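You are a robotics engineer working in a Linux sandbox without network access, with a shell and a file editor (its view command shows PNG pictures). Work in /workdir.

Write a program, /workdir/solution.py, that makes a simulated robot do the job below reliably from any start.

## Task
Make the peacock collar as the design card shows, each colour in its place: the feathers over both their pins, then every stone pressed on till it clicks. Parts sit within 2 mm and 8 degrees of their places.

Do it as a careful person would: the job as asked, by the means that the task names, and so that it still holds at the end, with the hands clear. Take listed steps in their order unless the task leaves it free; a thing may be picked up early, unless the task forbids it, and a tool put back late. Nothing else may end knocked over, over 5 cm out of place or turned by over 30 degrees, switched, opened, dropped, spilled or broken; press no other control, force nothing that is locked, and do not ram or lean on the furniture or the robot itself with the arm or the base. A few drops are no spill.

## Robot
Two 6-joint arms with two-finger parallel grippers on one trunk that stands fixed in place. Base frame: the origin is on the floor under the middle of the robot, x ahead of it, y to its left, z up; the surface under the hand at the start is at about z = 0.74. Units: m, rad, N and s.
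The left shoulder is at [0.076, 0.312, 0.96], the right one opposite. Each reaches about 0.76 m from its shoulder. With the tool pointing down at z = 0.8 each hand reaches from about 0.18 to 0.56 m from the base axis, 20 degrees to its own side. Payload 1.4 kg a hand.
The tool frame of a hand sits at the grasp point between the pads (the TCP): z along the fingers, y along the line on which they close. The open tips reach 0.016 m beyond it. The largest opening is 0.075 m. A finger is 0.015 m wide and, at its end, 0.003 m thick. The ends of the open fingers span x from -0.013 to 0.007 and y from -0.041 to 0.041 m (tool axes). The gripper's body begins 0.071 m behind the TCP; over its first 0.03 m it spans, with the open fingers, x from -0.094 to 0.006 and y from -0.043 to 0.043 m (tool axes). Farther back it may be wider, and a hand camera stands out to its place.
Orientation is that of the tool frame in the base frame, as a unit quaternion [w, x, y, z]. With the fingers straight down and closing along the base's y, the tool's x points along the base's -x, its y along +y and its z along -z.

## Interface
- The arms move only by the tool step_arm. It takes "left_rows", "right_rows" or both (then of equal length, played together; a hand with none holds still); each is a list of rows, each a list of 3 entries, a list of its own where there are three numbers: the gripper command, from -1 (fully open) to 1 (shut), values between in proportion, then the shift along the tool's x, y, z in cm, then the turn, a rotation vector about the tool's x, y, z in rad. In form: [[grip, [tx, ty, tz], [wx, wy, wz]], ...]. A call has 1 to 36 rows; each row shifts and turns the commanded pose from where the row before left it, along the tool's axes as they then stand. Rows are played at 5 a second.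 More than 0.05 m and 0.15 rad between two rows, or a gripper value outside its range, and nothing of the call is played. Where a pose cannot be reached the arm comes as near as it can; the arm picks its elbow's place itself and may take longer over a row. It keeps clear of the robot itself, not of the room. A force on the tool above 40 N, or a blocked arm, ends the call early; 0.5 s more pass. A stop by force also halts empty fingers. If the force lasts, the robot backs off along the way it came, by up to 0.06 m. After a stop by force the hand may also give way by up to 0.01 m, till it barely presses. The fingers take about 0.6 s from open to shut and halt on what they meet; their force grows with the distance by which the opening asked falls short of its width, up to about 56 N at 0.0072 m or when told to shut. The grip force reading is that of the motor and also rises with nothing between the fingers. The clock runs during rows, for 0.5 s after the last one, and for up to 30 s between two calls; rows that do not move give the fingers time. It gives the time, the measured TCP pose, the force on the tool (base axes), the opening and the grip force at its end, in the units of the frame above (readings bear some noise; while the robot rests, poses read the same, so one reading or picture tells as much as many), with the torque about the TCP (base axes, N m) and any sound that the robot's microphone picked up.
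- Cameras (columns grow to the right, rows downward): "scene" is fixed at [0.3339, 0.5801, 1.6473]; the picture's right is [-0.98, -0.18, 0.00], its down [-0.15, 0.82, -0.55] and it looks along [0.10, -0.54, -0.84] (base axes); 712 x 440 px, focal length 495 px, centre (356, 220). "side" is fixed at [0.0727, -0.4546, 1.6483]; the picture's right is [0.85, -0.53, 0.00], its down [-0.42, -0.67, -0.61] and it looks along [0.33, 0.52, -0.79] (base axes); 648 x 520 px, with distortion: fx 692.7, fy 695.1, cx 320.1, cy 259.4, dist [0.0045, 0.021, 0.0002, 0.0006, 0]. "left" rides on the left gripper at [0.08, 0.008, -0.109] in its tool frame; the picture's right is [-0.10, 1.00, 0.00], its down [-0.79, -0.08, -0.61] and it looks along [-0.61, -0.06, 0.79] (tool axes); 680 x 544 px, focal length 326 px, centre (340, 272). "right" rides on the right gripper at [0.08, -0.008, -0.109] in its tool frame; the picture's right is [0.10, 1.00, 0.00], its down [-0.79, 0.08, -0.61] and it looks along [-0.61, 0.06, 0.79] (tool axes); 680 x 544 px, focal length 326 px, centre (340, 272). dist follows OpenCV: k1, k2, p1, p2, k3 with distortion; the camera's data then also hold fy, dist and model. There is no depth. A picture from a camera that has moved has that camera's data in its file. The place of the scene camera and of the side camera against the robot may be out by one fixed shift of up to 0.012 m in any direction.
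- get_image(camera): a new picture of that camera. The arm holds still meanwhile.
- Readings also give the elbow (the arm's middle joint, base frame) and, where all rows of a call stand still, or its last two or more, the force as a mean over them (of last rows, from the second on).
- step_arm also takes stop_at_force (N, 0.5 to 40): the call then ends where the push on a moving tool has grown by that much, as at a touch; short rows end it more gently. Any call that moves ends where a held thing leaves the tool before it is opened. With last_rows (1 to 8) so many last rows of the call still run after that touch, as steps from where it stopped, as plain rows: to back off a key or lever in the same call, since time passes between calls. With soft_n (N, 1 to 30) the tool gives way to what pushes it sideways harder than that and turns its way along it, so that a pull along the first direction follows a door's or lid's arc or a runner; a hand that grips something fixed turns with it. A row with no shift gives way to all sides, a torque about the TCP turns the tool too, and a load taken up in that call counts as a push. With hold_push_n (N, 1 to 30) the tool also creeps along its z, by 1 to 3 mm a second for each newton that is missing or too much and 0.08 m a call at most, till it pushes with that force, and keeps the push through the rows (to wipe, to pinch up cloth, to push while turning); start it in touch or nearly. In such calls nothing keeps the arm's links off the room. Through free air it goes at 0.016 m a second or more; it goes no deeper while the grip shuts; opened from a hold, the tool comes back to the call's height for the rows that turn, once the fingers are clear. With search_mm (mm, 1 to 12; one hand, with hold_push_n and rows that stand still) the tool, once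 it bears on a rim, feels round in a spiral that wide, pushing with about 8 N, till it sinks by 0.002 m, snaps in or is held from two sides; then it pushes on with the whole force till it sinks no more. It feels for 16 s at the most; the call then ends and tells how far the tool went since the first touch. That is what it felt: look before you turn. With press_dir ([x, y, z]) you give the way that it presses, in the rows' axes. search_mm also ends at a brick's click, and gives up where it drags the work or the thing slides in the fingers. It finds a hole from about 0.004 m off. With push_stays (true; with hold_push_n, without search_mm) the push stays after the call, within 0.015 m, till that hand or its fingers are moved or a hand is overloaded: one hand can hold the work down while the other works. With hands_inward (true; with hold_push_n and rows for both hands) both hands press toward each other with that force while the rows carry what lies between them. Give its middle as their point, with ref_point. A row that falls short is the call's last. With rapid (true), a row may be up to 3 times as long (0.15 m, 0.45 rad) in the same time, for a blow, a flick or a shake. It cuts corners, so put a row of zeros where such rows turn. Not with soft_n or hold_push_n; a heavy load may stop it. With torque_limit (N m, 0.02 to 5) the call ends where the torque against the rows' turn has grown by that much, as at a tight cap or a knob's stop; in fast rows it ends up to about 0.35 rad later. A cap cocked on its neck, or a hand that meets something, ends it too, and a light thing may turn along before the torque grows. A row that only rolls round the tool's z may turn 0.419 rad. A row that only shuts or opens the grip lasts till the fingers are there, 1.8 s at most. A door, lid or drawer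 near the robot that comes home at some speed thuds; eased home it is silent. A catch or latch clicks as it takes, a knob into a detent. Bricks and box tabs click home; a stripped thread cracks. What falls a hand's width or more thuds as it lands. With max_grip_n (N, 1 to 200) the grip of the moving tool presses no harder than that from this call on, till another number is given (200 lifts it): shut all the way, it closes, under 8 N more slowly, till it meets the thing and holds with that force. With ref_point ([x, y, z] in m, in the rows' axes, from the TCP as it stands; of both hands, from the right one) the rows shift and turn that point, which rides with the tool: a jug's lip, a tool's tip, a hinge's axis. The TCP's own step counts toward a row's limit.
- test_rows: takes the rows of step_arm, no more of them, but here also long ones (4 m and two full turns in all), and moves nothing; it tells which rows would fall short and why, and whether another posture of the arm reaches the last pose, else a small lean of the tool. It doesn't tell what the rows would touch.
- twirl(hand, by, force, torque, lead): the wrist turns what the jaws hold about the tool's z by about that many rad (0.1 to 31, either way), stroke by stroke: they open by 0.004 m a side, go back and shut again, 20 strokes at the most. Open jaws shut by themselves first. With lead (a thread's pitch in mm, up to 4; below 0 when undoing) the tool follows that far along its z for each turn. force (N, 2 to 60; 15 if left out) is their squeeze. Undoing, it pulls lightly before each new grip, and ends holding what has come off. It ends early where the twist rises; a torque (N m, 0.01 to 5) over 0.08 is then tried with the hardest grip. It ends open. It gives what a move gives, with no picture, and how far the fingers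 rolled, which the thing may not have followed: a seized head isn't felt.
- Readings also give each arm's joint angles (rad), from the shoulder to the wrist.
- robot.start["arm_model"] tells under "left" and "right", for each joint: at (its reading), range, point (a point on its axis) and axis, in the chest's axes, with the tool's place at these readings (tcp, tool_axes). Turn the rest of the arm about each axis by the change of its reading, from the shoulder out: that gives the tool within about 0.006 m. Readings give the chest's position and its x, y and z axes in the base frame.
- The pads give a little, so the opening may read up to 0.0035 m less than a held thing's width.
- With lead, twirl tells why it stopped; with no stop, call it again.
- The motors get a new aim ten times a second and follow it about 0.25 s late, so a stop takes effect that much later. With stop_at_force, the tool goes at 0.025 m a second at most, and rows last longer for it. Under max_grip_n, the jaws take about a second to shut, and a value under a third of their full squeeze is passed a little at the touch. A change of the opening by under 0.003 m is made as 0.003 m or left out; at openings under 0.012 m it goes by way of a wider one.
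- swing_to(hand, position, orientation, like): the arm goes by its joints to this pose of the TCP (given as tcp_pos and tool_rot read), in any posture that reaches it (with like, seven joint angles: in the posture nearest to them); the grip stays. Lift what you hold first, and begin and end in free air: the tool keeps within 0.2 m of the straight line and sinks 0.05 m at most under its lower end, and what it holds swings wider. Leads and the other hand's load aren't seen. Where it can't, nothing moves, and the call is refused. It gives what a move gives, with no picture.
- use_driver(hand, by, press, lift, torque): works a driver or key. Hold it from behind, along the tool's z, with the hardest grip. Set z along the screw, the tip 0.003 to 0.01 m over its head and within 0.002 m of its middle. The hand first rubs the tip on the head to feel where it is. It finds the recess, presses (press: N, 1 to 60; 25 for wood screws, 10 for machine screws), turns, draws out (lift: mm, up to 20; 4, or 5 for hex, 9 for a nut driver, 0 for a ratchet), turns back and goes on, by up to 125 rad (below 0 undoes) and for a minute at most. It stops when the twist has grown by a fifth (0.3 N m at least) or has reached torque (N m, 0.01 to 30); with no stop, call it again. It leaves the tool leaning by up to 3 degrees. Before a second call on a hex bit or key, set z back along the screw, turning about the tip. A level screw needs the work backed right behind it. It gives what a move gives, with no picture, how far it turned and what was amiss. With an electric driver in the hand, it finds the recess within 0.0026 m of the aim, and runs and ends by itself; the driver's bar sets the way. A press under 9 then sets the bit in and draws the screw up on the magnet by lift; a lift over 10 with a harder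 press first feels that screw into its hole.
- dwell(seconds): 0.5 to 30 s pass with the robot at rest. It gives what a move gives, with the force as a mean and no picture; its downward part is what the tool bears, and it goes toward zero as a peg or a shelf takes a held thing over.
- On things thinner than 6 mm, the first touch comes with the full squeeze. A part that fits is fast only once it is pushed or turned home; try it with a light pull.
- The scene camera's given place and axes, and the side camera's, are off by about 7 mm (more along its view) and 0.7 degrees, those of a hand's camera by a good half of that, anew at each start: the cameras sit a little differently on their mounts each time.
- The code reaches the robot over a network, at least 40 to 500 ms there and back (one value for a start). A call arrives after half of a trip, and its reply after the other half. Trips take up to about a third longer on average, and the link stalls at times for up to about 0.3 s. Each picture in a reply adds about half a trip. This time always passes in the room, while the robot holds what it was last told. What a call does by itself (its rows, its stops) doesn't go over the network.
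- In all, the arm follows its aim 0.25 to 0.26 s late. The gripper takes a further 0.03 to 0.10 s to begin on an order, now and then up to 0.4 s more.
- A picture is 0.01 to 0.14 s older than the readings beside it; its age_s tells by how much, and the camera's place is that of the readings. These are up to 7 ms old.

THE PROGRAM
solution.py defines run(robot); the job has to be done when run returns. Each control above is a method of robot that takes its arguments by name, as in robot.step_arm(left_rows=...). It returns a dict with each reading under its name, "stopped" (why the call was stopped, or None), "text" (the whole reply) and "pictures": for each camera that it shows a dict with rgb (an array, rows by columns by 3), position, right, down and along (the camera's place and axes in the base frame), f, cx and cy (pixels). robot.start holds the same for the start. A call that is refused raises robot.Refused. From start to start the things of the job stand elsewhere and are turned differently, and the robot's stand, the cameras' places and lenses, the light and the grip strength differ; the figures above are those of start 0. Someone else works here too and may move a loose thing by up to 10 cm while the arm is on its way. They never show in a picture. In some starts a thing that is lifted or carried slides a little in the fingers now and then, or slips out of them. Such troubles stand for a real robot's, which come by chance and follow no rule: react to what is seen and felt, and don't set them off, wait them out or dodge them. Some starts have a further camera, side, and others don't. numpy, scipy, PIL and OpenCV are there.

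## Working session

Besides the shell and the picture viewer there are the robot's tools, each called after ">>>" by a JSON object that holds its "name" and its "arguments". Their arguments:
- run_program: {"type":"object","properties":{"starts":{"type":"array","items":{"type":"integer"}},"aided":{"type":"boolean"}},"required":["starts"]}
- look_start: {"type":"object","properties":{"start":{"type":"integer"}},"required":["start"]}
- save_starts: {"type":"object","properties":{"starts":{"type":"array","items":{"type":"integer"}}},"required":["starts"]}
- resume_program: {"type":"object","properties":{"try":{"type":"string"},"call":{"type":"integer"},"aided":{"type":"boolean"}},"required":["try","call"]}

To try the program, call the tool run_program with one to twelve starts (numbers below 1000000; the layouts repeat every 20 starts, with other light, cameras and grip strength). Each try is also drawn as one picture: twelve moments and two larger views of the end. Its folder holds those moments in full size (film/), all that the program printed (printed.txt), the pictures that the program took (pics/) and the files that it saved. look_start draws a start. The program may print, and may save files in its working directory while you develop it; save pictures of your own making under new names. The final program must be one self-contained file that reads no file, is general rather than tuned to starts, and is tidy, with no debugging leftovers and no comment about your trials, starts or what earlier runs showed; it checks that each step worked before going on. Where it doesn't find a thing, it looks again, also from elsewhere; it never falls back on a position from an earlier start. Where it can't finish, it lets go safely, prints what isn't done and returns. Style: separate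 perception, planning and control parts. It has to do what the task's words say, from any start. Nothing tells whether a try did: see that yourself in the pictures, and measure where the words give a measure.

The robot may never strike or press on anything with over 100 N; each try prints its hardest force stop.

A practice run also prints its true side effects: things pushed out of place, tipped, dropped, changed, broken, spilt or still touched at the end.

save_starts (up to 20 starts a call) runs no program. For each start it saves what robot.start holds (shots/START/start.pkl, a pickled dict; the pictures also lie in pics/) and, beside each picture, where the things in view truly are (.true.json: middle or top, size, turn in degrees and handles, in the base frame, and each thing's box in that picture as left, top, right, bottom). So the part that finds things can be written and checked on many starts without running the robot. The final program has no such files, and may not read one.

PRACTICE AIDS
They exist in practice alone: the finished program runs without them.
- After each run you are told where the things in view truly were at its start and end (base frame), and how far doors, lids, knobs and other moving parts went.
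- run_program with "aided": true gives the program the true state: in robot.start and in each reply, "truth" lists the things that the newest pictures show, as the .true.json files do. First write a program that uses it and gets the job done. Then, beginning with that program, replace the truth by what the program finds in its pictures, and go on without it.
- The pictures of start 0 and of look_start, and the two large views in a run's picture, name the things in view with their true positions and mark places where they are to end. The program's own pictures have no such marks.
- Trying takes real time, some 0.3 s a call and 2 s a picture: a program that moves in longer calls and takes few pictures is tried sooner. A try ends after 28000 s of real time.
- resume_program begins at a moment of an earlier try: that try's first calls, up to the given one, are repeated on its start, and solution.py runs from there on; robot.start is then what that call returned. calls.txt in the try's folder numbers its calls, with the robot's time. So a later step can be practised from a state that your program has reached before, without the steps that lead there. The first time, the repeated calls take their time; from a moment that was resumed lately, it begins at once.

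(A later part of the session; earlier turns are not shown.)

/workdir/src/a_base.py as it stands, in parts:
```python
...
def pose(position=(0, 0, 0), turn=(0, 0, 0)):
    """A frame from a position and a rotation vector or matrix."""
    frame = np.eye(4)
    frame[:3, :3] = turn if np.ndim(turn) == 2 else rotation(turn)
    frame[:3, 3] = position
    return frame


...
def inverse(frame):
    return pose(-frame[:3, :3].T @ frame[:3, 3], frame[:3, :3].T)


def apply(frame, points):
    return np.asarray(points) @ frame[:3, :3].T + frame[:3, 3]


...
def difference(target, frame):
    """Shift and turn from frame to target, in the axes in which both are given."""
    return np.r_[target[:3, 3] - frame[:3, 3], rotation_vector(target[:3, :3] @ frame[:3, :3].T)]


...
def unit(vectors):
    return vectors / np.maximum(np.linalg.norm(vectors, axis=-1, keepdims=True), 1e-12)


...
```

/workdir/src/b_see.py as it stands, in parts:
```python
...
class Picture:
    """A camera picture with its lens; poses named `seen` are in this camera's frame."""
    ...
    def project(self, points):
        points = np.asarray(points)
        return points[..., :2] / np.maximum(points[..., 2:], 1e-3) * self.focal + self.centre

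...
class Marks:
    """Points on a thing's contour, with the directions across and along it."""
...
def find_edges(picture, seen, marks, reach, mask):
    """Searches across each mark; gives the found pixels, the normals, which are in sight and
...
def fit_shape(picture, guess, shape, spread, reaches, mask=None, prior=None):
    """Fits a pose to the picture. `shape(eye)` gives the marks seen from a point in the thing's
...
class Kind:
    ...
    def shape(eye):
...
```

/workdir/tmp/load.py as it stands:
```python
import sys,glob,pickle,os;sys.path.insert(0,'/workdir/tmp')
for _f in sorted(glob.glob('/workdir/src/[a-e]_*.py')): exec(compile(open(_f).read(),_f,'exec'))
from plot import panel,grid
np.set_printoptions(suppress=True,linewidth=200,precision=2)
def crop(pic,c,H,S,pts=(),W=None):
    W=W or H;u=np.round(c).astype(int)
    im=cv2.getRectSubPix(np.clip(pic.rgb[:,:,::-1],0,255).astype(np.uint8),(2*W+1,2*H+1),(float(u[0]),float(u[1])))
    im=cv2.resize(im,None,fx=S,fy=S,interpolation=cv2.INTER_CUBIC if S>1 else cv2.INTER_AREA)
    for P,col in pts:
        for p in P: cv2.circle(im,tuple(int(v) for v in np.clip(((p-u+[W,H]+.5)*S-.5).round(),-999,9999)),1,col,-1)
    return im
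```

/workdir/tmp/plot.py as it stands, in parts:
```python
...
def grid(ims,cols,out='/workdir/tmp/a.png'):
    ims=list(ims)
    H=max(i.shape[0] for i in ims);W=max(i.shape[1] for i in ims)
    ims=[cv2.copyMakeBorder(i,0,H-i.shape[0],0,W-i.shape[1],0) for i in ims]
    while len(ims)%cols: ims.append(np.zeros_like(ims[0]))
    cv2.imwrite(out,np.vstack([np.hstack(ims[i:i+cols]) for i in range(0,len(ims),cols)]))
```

View /workdir/tmp/a.png

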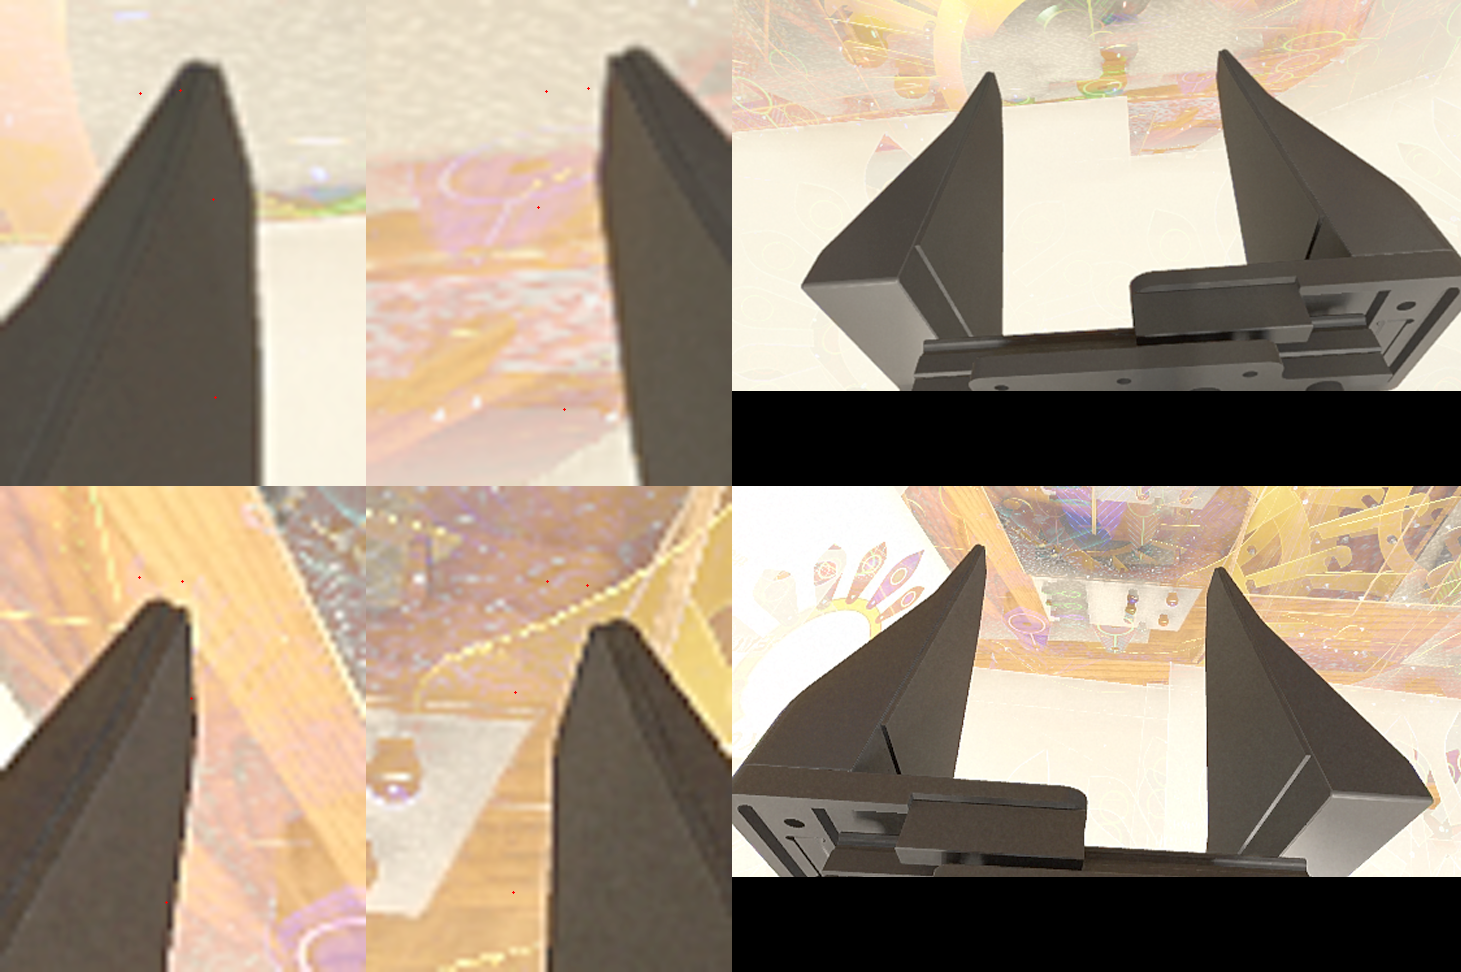

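```bash
cd /workdir && cat > tmp/fi2.py <<'E'
exec(open('/workdir/tmp/load.py').read())
from scipy.spatial.transform import Rotation as Rot
from scipy.optimize import least_squares
def tool(r,h):
    q=r[h+'_tool_rot'];return pose(r[h+'_tcp_pos'],Rot.from_quat(list(q[1:])+list(q[:1])).as_matrix())
D=[]
for s in range(20):
    r=pickle.load(open(f'shots/{s}/start.pkl','rb'))
    for h in HANDS:
        pic=Picture(r['pictures'][h]);D.append([pic,inverse(pic.camera)@tool(r,h),None,0.075,(s,h)])
print([(round(d[0].focal),)+tuple(d[0].rgb.shape[:2]) for d in D[::2]])
# params: inner polyline x at z-knots ; outer y at z-knots; end
ZI=np.array([16,4,-10,-25]);ZO=np.array([15,5,-5,-15,-30])
g=np.r_[-3,-13,-25,-38, 3,4,6,10,17, 16.]
def shape_of(g,w=75):
    P=[];O=[];A=[]
    for s in(-1,1):
        for x in np.linspace(5,-1,4): P.append((x,s*w/2,g[9]));O.append((0,-s,0));A.append((1,0,0))
        for z in np.arange(14,-25,-2.5):
            x=lambda z:np.interp(-z,-ZI,g[:4]);P.append((x(z),s*w/2,z));O.append((0,-s,0));A.append((x(z+.1)-x(z),0,.1))
        for z in np.arange(14,-30,-2.5):
            y=lambda z:s*(w/2+np.interp(-z,-ZO,g[4:9]));P.append((7,y(z),z));O.append((0,s,0));A.append((0,y(z+.1)-y(z),.1))
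        for y in (1,1.5,2): P.append((7,s*(w/2+y),16));O.append((1,0,0));A.append((0,1,0))
    return [Marks(np.array(P)*MM,np.array(O,float),unit(np.array(A,float)),'dark',sigma=0.3)]
SP=np.r_[[4*MM]*3,[0.4*DEG]*3]
# mount errors turn about the camera: fit the camera, not the tool
def fit(d,g,reaches):
    pic,nom=d[0],d[1];M=shape_of(g)[0]
    cam=pose(turn=nom[:3,:3]) # frame at camera with tool axes
    t=nom[:3,:3].T@nom[:3,3]
    sh=lambda eye:[Marks(M.points+t,M.outward,M.along,'dark')]
    start=cam if d[2] is None else d[2]@pose(-t)
    f=fit_shape(pic,start,sh,SP,reaches,prior=cam);return f,f.seen@pose(t)
for d in D: d[2]=fit(d,g,(16,14,12,10,8,6,5))[1]
for it in range(4):
    obs=[]
    for d in D:
        f,d[2]=fit(d,g,(6,4,3) if it<2 else (3,2));obs.append(find_edges(d[0],d[2],shape_of(g)[0],5 if it<2 else 2,None))
    def fun(x):
        P=shape_of(np.r_[g[:9]+x[:9],16])[0].points;o=[]
        for i,(d,(m,n,_,ok)) in enumerate(zip(D,obs)):
            v=x[9+6*i:15+6*i]*1e-3;S=pose(v[:3],v[3:])@d[2]
            o.append((((d[0].project(apply(S,P))-m)*n).sum(1))[ok]);e=S@inverse(d[1]);o.append(0.4*difference(e,np.eye(4))/SP)
        return np.concatenate(o)
    r=least_squares(fun,np.zeros(9+6*len(D)),loss='cauchy',f_scale=0.5,max_nfev=6)
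    g[:9]+=r.x[:9]
    for i,d in enumerate(D): v=r.x[9+6*i:15+6*i]*1e-3;d[2]=pose(v[:3],v[3:])@d[2]
    print(g,np.median(abs(r.fun)),flush=True)
E=[];ims=[]
for d in D:
    f,S=fit(d,g,(2,2));e=difference(inverse(d[1])@S,np.eye(4));E.append(np.r_[e[:3]/MM,e[3:]/DEG]);print(d[4],'%.2f'%f.share,E[-1])
    ims.append(crop(d[0],(340,265),75,1.5,[(d[0].project(apply(S,shape_of(g)[0].points)),(0,0,255))],W=170))
print(np.mean(E,0),np.median(E,0),np.std(E,0));grid(ims[:15],3)
E
time python3 tmp/fi2.py
```

```text
[(326, 544, 680), (326, 544, 680), (326, 544, 680), (326, 544, 680), (326, 544, 680), (326, 544, 680), (326, 544, 680), (326, 544, 680), (326, 544, 680), (326, 544, 680), (326, 544, 680), (326, 544, 680), (326, 544, 680), (326, 544, 680), (326, 544, 680), (326, 544, 680), (326, 544, 680), (326, 544, 680), (326, 544, 680), (326, 544, 680)]
[ -3.81 -14.76 -23.57 -32.53   2.81   4.74   6.52   9.56  16.34  16.  ] 0.15833801689591437
[ -3.86 -14.92 -24.01 -33.52   2.8    4.7    6.34   9.25  15.85  16.  ] 0.14170894005562054
[ -3.87 -15.05 -24.24 -33.91   2.81   4.65   6.25   9.03  15.54  16.  ] 0.13892040646338344
[ -3.89 -15.16 -24.43 -34.21   2.81   4.61   6.18   8.85  15.28  16.  ] 0.13899903983799014
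(0, 'left') 0.98 [-8.67  1.23  4.37 -0.2  -0.51 -0.13]
(0, 'right') 0.99 [ 0.22 -3.02 -4.98  0.06 -0.48  0.23]
(1, 'left') 0.96 [ 3.09 -2.   -1.75 -0.15 -0.25  0.02]
(1, 'right') 0.94 [-2.23  2.7   1.01  0.01 -0.09  0.26]
(2, 'left') 0.98 [ 2.76  3.7  -2.83  0.1  -0.11 -0.04]
(2, 'right') 0.99 [-4.47  1.56  0.83  0.1  -0.18  0.24]
(3, 'left') 0.99 [ 3.2   4.13 -0.76  0.61 -0.15 -0.22]
(3, 'right') 0.94 [ 1.58  1.29 -5.51 -0.62 -0.2   0.45]
(4, 'left') 0.99 [-0.59 -1.05  2.55  0.02 -0.43 -0.02]
(4, 'right') 0.98 [-1.43  5.17 -1.2  -0.26 -0.48 -0.05]
(5, 'left') 0.98 [ 3.12 -3.2  -7.9   0.19 -0.17 -0.03]
(5, 'right') 0.98 [-1.83 -0.34  5.85  0.13 -0.2   0.23]
(6, 'left') 0.96 [ 3.38 -3.02  1.85  0.25  0.04 -0.07]
(6, 'right') 1.00 [-1.19 -0.77 -1.3   0.13 -0.23  0.14]
(7, 'left') 1.00 [ 4.23  0.17 -2.21 -0.07 -0.44  0.01]
(7, 'right') 0.99 [-5.01 -2.29  3.35  0.02 -0.37  0.22]
(8, 'left') 0.96 [-4.7  -2.49 -0.44 -0.06 -0.29 -0.03]
(8, 'right') 0.96 [-0.26  2.89  2.26  0.01 -0.05 -0.37]
(9, 'left') 1.00 [-5.27  0.12  7.12  0.05 -0.71 -0.27]
(9, 'right') 0.96 [  0.03   3.1  -10.62   0.1   -0.23   0.02]
(10, 'left') 0.99 [ 1.07  0.78 -2.25 -0.17 -0.3   0.32]
(10, 'right') 0.98 [-3.4  -1.54  3.24  0.4   0.05  0.03]
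(11, 'left') 0.98 [ 0.1  -0.09 -2.92 -0.35 -0.47 -0.02]
(11, 'right') 0.96 [ 1.94 -2.34  0.07  0.32 -0.38 -0.13]
(12, 'left') 0.99 [-3.46  0.64  1.27  0.14 -0.39 -0.26]
(12, 'right') 1.00 [-5.69  3.42  7.72 -0.21 -0.19  0.21]
(13, 'left') 0.98 [ 5.98  4.32 -1.25 -0.18 -0.23 -0.03]
(13, 'right') 1.00 [-3.02 -1.55  4.51 -0.11 -0.48  0.04]
(14, 'left') 0.96 [ 4.63 -1.65 -0.28 -0.05 -0.05  0.09]
(14, 'right') 0.99 [-2.99 -0.45  0.82  0.04 -0.55  0.18]
(15, 'left') 1.00 [-6.38  3.96  4.79 -0.12 -0.45 -0.03]
(15, 'right') 0.99 [ 3.33 -4.44 -3.    0.08  0.29  0.02]
(16, 'left') 0.96 [ 7.91 -0.88 -2.28  0.04  0.03  0.1 ]
(16, 'right') 0.96 [-5.21  3.35  2.2   0.04 -0.13  0.15]
(17, 'left') 0.99 [-0.3  -2.28 -2.18 -0.16 -0.38 -0.11]
(17, 'right') 0.95 [-2.74  0.61  0.77  0.22 -0.18  0.02]
(18, 'left') 0.99 [ 1.81  4.24  0.9   0.08 -0.35 -0.2 ]
(18, 'right') 1.00 [ 2.86 -1.27 -0.08  0.16 -0.46 -0.24]
(19, 'left') 0.95 [-4.8  -3.54  5.47  0.23 -0.57 -0.14]
(19, 'right') 0.95 [-6.5   4.25  4.14  0.23 -0.37 -0.17]
[-0.72  0.34  0.28  0.03 -0.28  0.01] [-0.44  0.02  0.42  0.04 -0.27 -0.01] [3.85 2.63 3.81 0.21 0.2  0.18]
real	0m18.833s
user	0m24.066s
sys	0m0.401s
```

View /workdir/tmp/a.png

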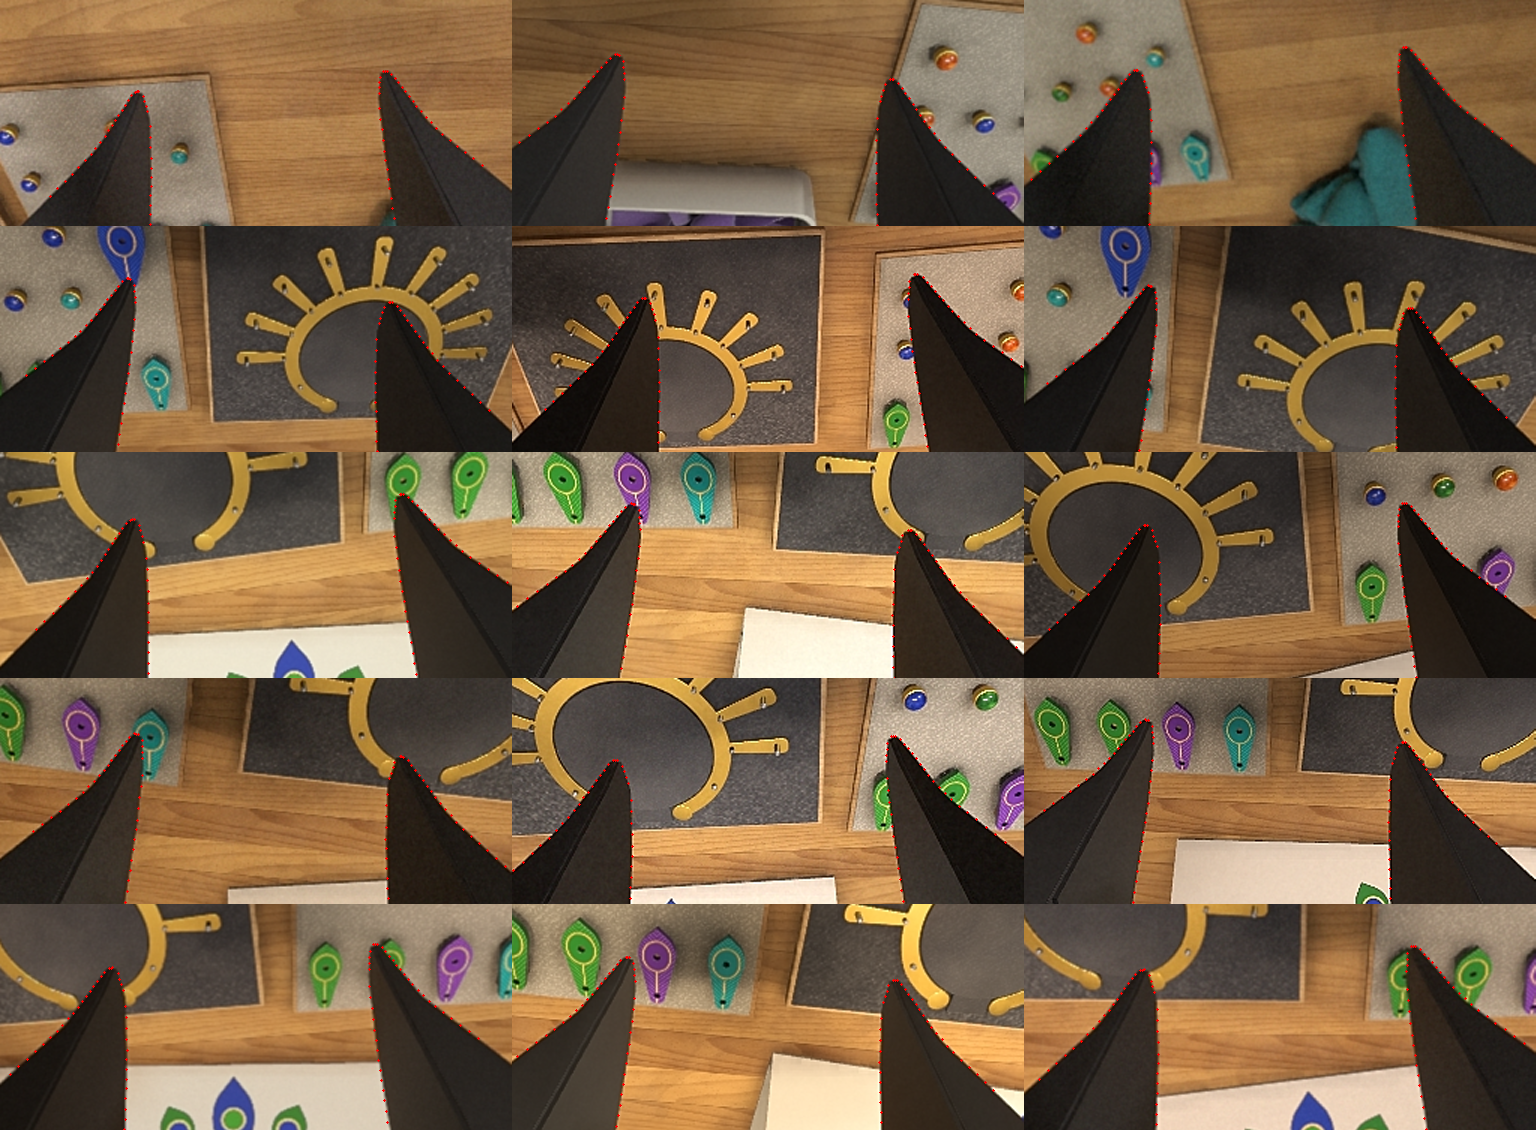

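```bash
cd /workdir && cat > tmp/ca0.py <<'E'
exec(open('/workdir/tmp/load.py').read())
ims=[]
for run in('003_start13','004_start3'):
    fs=sorted(glob.glob(f'runs/{run}/pics/*_left.png')+glob.glob(f'runs/{run}/pics/*_right.png'))
    S=[]
    for f in fs:
        im=cv2.imread(f);S.append(((im.min(2)>170).sum(),f))
    for n,f in sorted(S)[::-1][:2]: print(n,f);ims.append(cv2.imread(f))
grid(ims,2)
import json
for s in range(20):
    r=pickle.load(open(f'shots/{s}/start.pkl','rb'))
    print(s,r['left_tcp_pos'],r['right_tcp_pos'],list(r['pictures']),np.array(r['pictures']['scene']['position']))
E
python3 tmp/ca0.py
```

```text
23715 runs/003_start13/pics/054_left.png
19476 runs/003_start13/pics/003_left.png
48771 runs/004_start3/pics/182_left.png
47949 runs/004_start3/pics/027_left.png
0 [0.2526, 0.4769, 0.9681] [0.2737, -0.4532, 0.9675] ['scene', 'right', 'left', 'side'] [0.33 0.58 1.65]
1 [0.27, 0.4527, 1.0149] [0.3059, -0.1319, 0.9982] ['scene', 'right', 'left', 'side'] [0.78 0.81 1.23]
2 [0.2616, 0.0746, 1.0208] [0.3118, -0.1209, 0.9703] ['scene', 'right', 'left', 'side'] [0.32 0.7  1.46]
3 [0.3112, 0.1198, 0.9933] [0.3083, -0.1237, 0.9943] ['scene', 'right', 'left', 'side'] [ 0.74 -0.54  1.44]
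4 [0.2694, 0.0574, 0.9696] [0.3329, -0.2119, 0.9689] ['scene', 'right', 'left', 'side'] [0.37 0.72 1.28]
5 [0.2718, 0.0434, 0.9696] [0.3161, -0.236, 1.0077] ['scene', 'right', 'left', 'side'] [ 0.03 -0.    1.47]
6 [0.3057, 0.1353, 0.9927] [0.3423, -0.1979, 0.9693] ['scene', 'right', 'left', 'side'] [0.03 0.76 1.23]
7 [0.3203, 0.2217, 0.9689] [0.2691, -0.0597, 0.9689] ['scene', 'right', 'left', 'side'] [ 0.7  -0.44  1.52]
8 [0.2742, 0.0116, 0.97] [0.2027, -0.5199, 0.9692] ['scene', 'right', 'left', 'side'] [0.72 0.47 1.43]
9 [0.2873, 0.4205, 0.9665] [0.3364, -0.2064, 0.9695] ['scene', 'right', 'left', 'side'] [0.61 0.8  1.29]
10 [0.265, 0.0647, 0.9696] [0.2993, -0.1445, 1.013] ['scene', 'right', 'left', 'side'] [0.46 0.74 1.36]
11 [0.2552, 0.0849, 1.0039] [0.2532, -0.0987, 1.0222] ['scene', 'right', 'left', 'side'] [0.25 0.83 1.12]
12 [0.2802, 0.4351, 0.9663] [0.241, -0.4865, 0.9672] ['scene', 'right', 'left', 'side'] [0.78 0.73 1.38]
13 [0.3171, 0.1122, 0.9689] [0.3232, -0.226, 0.9689] ['scene', 'right', 'left', 'side'] [0.59 0.01 1.78]
14 [0.2659, 0.0722, 1.0054] [0.2958, -0.1548, 0.969] ['scene', 'right', 'left', 'side'] [0.84 0.25 1.63]
15 [0.3043, 0.136, 0.9688] [0.257, -0.4729, 0.967] ['scene', 'right', 'left', 'side'] [0.41 1.21 1.18]
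16 [0.2985, 0.1496, 0.9692] [0.3092, -0.1254, 0.9695] ['scene', 'right', 'left', 'side'] [-0.06  0.79  1.14]
17 [0.267, 0.0529, 0.9701] [0.3286, -0.2178, 0.9689] ['scene', 'right', 'left', 'side'] [0.31 0.74 1.29]
18 [0.3117, 0.1287, 0.9694] [0.2941, -0.1577, 1.0134] ['scene', 'right', 'left', 'side'] [0.65 0.62 1.43]
19 [0.2748, 0.449, 0.968] [0.306, -0.1322, 0.9683] ['scene', 'right', 'left', 'side'] [0.53 0.89 1.16]
```

View /workdir/tmp/a.png

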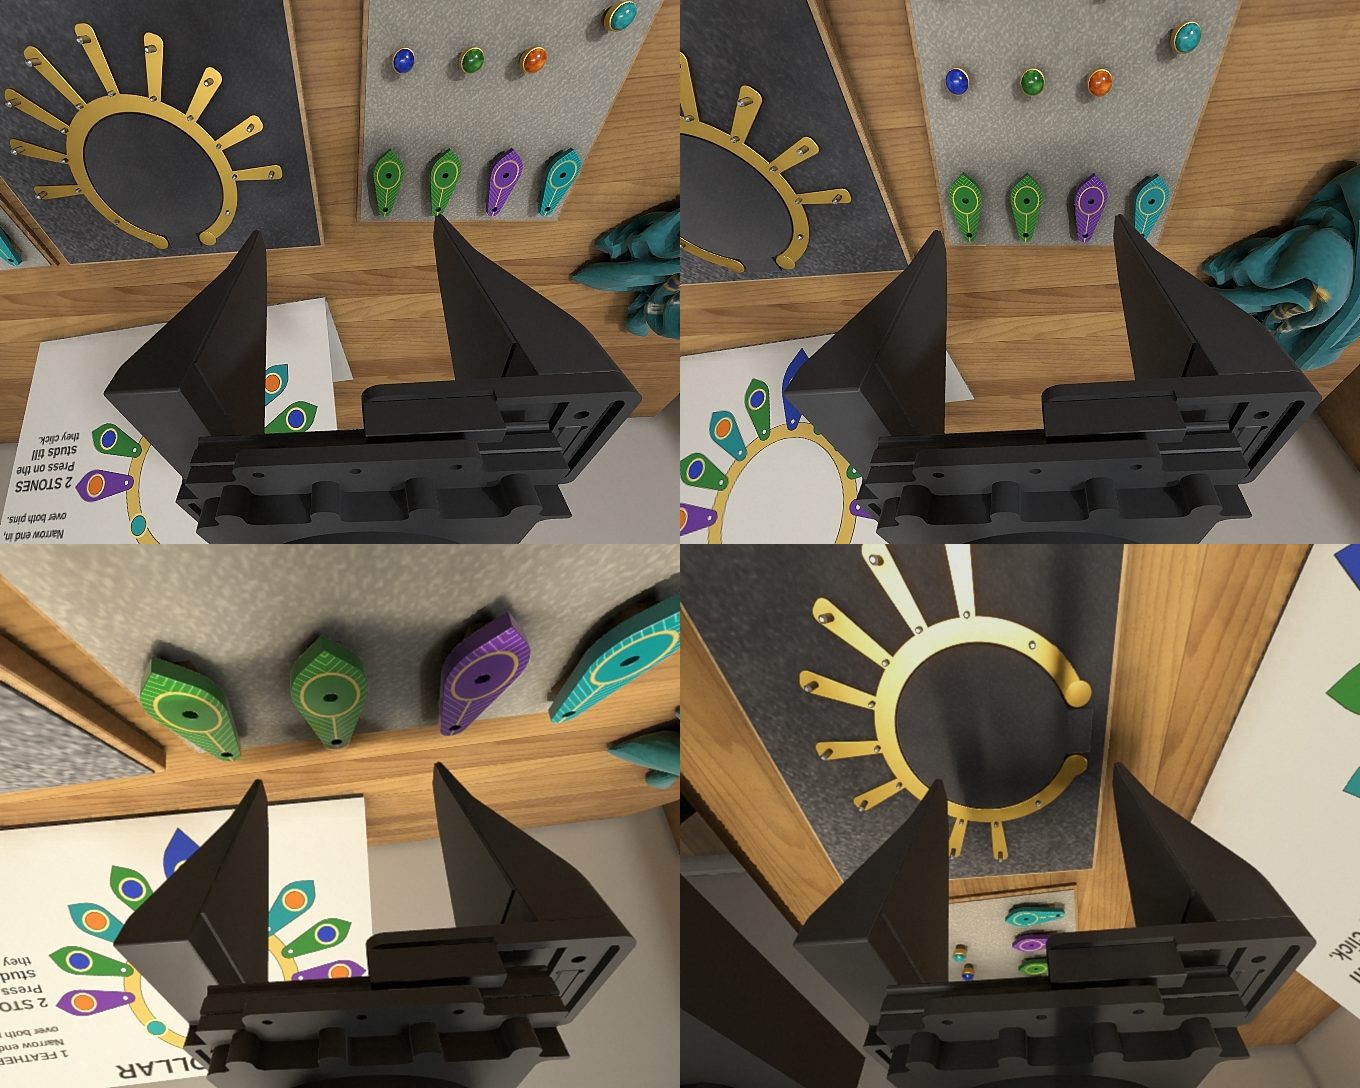

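```bash
cd /workdir && python3 - <<'E'
import pickle,numpy as np,json
np.set_printoptions(suppress=True,linewidth=200,precision=4)
r=pickle.load(open('shots/3/start.pkl','rb'))
print({k:(v if k not in('pictures','arm_model','text') else '...') for k,v in r.items()})
print(r['arm_model'])
print({k:v for k,v in r['pictures']['left'].items() if k!='rgb'})
for s in range(20):
    r=pickle.load(open(f'shots/{s}/start.pkl','rb'))
    t=json.load(open(f'shots/{s}/pics/000_scene.true.json'))
    if s==0: print(str(t)[:600])
    print(s,r['chest position'],end=' ')
L=pickle.load(open('runs/006_start3/log.pkl','rb'))
print();print(L[3]['r']['text']);print(L[3]['r'].keys())
E
```

```text
{'stopped': None, 'text': '...', 'time_s': 0.0, 'left_tcp_pos': [0.3112, 0.1198, 0.9933], 'left_tool_rot': [0.002, 0.003, 1.0, -0.007], 'left_ft_force': [-0.7, 0.8, -0.2], 'left_torque': [-0.01, -0.01, -0.02], 'left_gripper_width': 0.075, 'left_gripper_force': 0.1, 'left_joint angles': [0.545, 0.276, 0.0, 1.459, 1.396, 1.562, 0.539], 'left_elbow': [0.138, 0.253, 1.214], 'right_tcp_pos': [0.3083, -0.1237, 0.9943], 'right_tool_rot': [-0.001, -0.003, 1.0, 0.005], 'right_ft_force': [-0.4, -0.5, -0.6], 'right_torque': [-0.02, -0.03, -0.03], 'right_gripper_width': 0.075, 'right_gripper_force': 0.0, 'right_joint angles': [0.538, 0.264, 0.0, 1.47, 1.405, 1.56, 0.532], 'right_elbow': [0.136, -0.2541, 1.2151], 'chest position': [0.0001, 0.0001, 0.96], 'chest axes': [[1.0, 0.0, 0.0], [0.0, 1.0, 0.0], [0.0, 0.0, 1.0]], 'pictures': '...', 'arm_model': '...'}
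{'left': {'at': [0.54419, 0.27489, 0.0, 1.45822, 1.39644, 1.56137, 0.53878], 'range': [[-2.58309, 3.01942], [-1.53589, 2.05949], [0.0, 0.0], [0.03491, 3.05433], [-1.53589, 1.53589], [0.03491, 3.10669], [-2.05949, 2.05949]], 'point': [[0.06, 0.3, -0.0409], [0.0771, 0.2896, 0.0], [0.0771, 0.2896, 0.0], [0.1384, 0.2525, 0.2541], [0.3536, 0.1223, 0.2737], [0.3881, 0.1014, 0.2002], [0.3545, 0.1214, 0.1644]], 'axis': [[0.0, 0.0, -1.0], [0.5177, 0.8556, 0.0], [0.0, 0.0, 0.0], [0.5177, 0.8556, 0.0], [0.5177, 0.8556, 0.0], [0.8555, -0.5177, 0.012], [-0.0054, 0.0142, 0.9999]], 'slides': [False, False, False, False, False, False, False], 'tcp': [0.3112, 0.1198, 0.0332], 'tool_axes': [[-1.0, 0.0054, -0.0054], [0.0054, 0.9999, -0.0142], [0.0054, -0.0142, -0.9999]]}, 'right': {'at': [0.53791, 0.26424, 0.0, 1.46904, 1.40482, 1.56067, 0.53302], 'range': [[-2.58309, 3.01942], [-1.53589, 2.05949], [0.0, 0.0], [0.03491, 3.05433], [-1.53589, 1.53589], [0.03491, 3.10669], [-2.05949, 2.05949]], 'point': [[0.06, -0.3, -0.0409], [0.0772, -0.2897, 0.0], [0.0772, -0.2897, 0.0], [0.1364, -0.2544, 0.2548], [0.3523, -0.1255, 0.2744], [0.3865, -0.1052, 0.2005], [0.3525, -0.1251, 0.1651]], 'axis': [[0.0, 0.0, 1.0], [-0.5124, 0.8588, 0.0], [0.0, 0.0, 0.0], [-0.5124, 0.8588, 0.0], [-0.5124, 0.8588, 0.0], [-0.8587, -0.5124, -0.0035], [-0.0021, 0.0105, -0.9999]], 'slides': [False, False, False, False, False, False, False], 'tcp': [0.3082, -0.1239, 0.0342], 'tool_axes': [[-1.0, -0.0049, 0.0021], [-0.0049, 0.9999, 0.0105], [-0.0021, 0.0105, -0.9999]]}}
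{'position': array([0.2298, 0.1298, 1.1009]), 'right': array([ 0.1044,  0.9945, -0.0134]), 'down': array([ 0.7834, -0.0739,  0.6171]), 'along': array([ 0.6128, -0.0749, -0.7867]), 'f': 325.8, 'cx': 340.0, 'cy': 272.0, 'age_s': 0.036}
{'time_s': 0.0, 'things': [{'name': 'large feather drop', 'centre': [0.383, -0.164, 0.758], 'size': [0.078, 0.034, 0.006], 'yaw': 178.0, 'tilt': 0, 'foot_top_z': [0.755, 0.761], 'box': [369, 150, 403, 163]}, {'name': 'feather drop', 'centre': [0.551, 0.279, 0.758], 'size': [0.065, 0.027, 0.006], 'yaw': -180.0, 'tilt': 0, 'foot_top_z': [0.755, 0.761], 'box': [247, 317, 281, 332]}, {'name': 'feather drop', 'centre': [0.523, -0.267, 0.758], 'size': [0.065, 0.027, 0.006], 'yaw': 178.0, 'tilt': 0, 'foot_top_z': [0.755, 0.761], 'box': [322, 113, 348, 122]}, {'name': 'feather drop', 'centre': [0.551,
0 [0.0, 0.0001, 0.9601] 1 [0.0, -0.0, 0.9599] 2 [0.0001, -0.0, 0.9599] 3 [0.0001, 0.0001, 0.96] 4 [-0.0002, 0.0002, 0.9599] 5 [-0.0, -0.0001, 0.9602] 6 [-0.0, 0.0, 0.9602] 7 [-0.0, -0.0, 0.9598] 8 [-0.0001, -0.0002, 0.9598] 9 [0.0, -0.0, 0.9601] 10 [0.0001, -0.0, 0.9599] 11 [0.0, -0.0001, 0.96] 12 [0.0, -0.0003, 0.96] 13 [0.0001, 0.0001, 0.96] 14 [-0.0001, -0.0001, 0.9601] 15 [-0.0, 0.0, 0.96] 16 [-0.0001, -0.0001, 0.9598] 17 [0.0001, -0.0001, 0.9601] 18 [0.0001, 0.0001, 0.9599] 19 [0.0001, -0.0, 0.9599] 
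time_s: 6.8
left_tcp_pos: [0.3586, 0.0605, 0.8263]
left_tool_rot: [0.074, 0.146, 0.986, -0.008]
left_ft_force: [-1.3, 1.1, 0.4]
left_torque: [-0.03, 0.01, -0.04]
left_gripper_width: 0.075
left_gripper_force: 0.1
left_joint angles: [0.661, 0.576, 0.0, 1.689, 0.738, 1.628, 0.361]
left_elbow: [0.189, 0.1989, 1.181]
right_tcp_pos: [0.3006, -0.3199, 0.9488]
right_tool_rot: [-0.008, 0.001, 1.0, 0.0]
right_ft_force: [1.3, -0.1, -0.3]
right_torque: [0.0, 0.01, 0.02]
right_gripper_width: 0.075
right_gripper_force: 0.1
right_joint angles: [-0.07, 0.073, 0.0, 1.876, 1.208, 1.571, -0.068]
right_elbow: [0.0992, -0.303, 1.223]
left joints allow a turn about the tool's z of: [2.443, -1.745]
chest position: [0.0001, 0.0001, 0.96]
chest axes: [[1.0, 0.0, 0.0], [0.0, 1.0, 0.0], [0.0, 0.0, 1.0]]
dict_keys(['stopped', 'text', 'time_s', 'left_tcp_pos', 'left_tool_rot', 'left_ft_force', 'left_torque', 'left_gripper_width', 'left_gripper_force', 'left_joint angles', 'left_elbow', 'right_tcp_pos', 'right_tool_rot', 'right_ft_force', 'right_torque', 'right_gripper_width', 'right_gripper_force', 'right_joint angles', 'right_elbow', "left joints allow a turn about the tool's z of", 'chest position', 'chest axes', 'truth', 'pictures'])
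```

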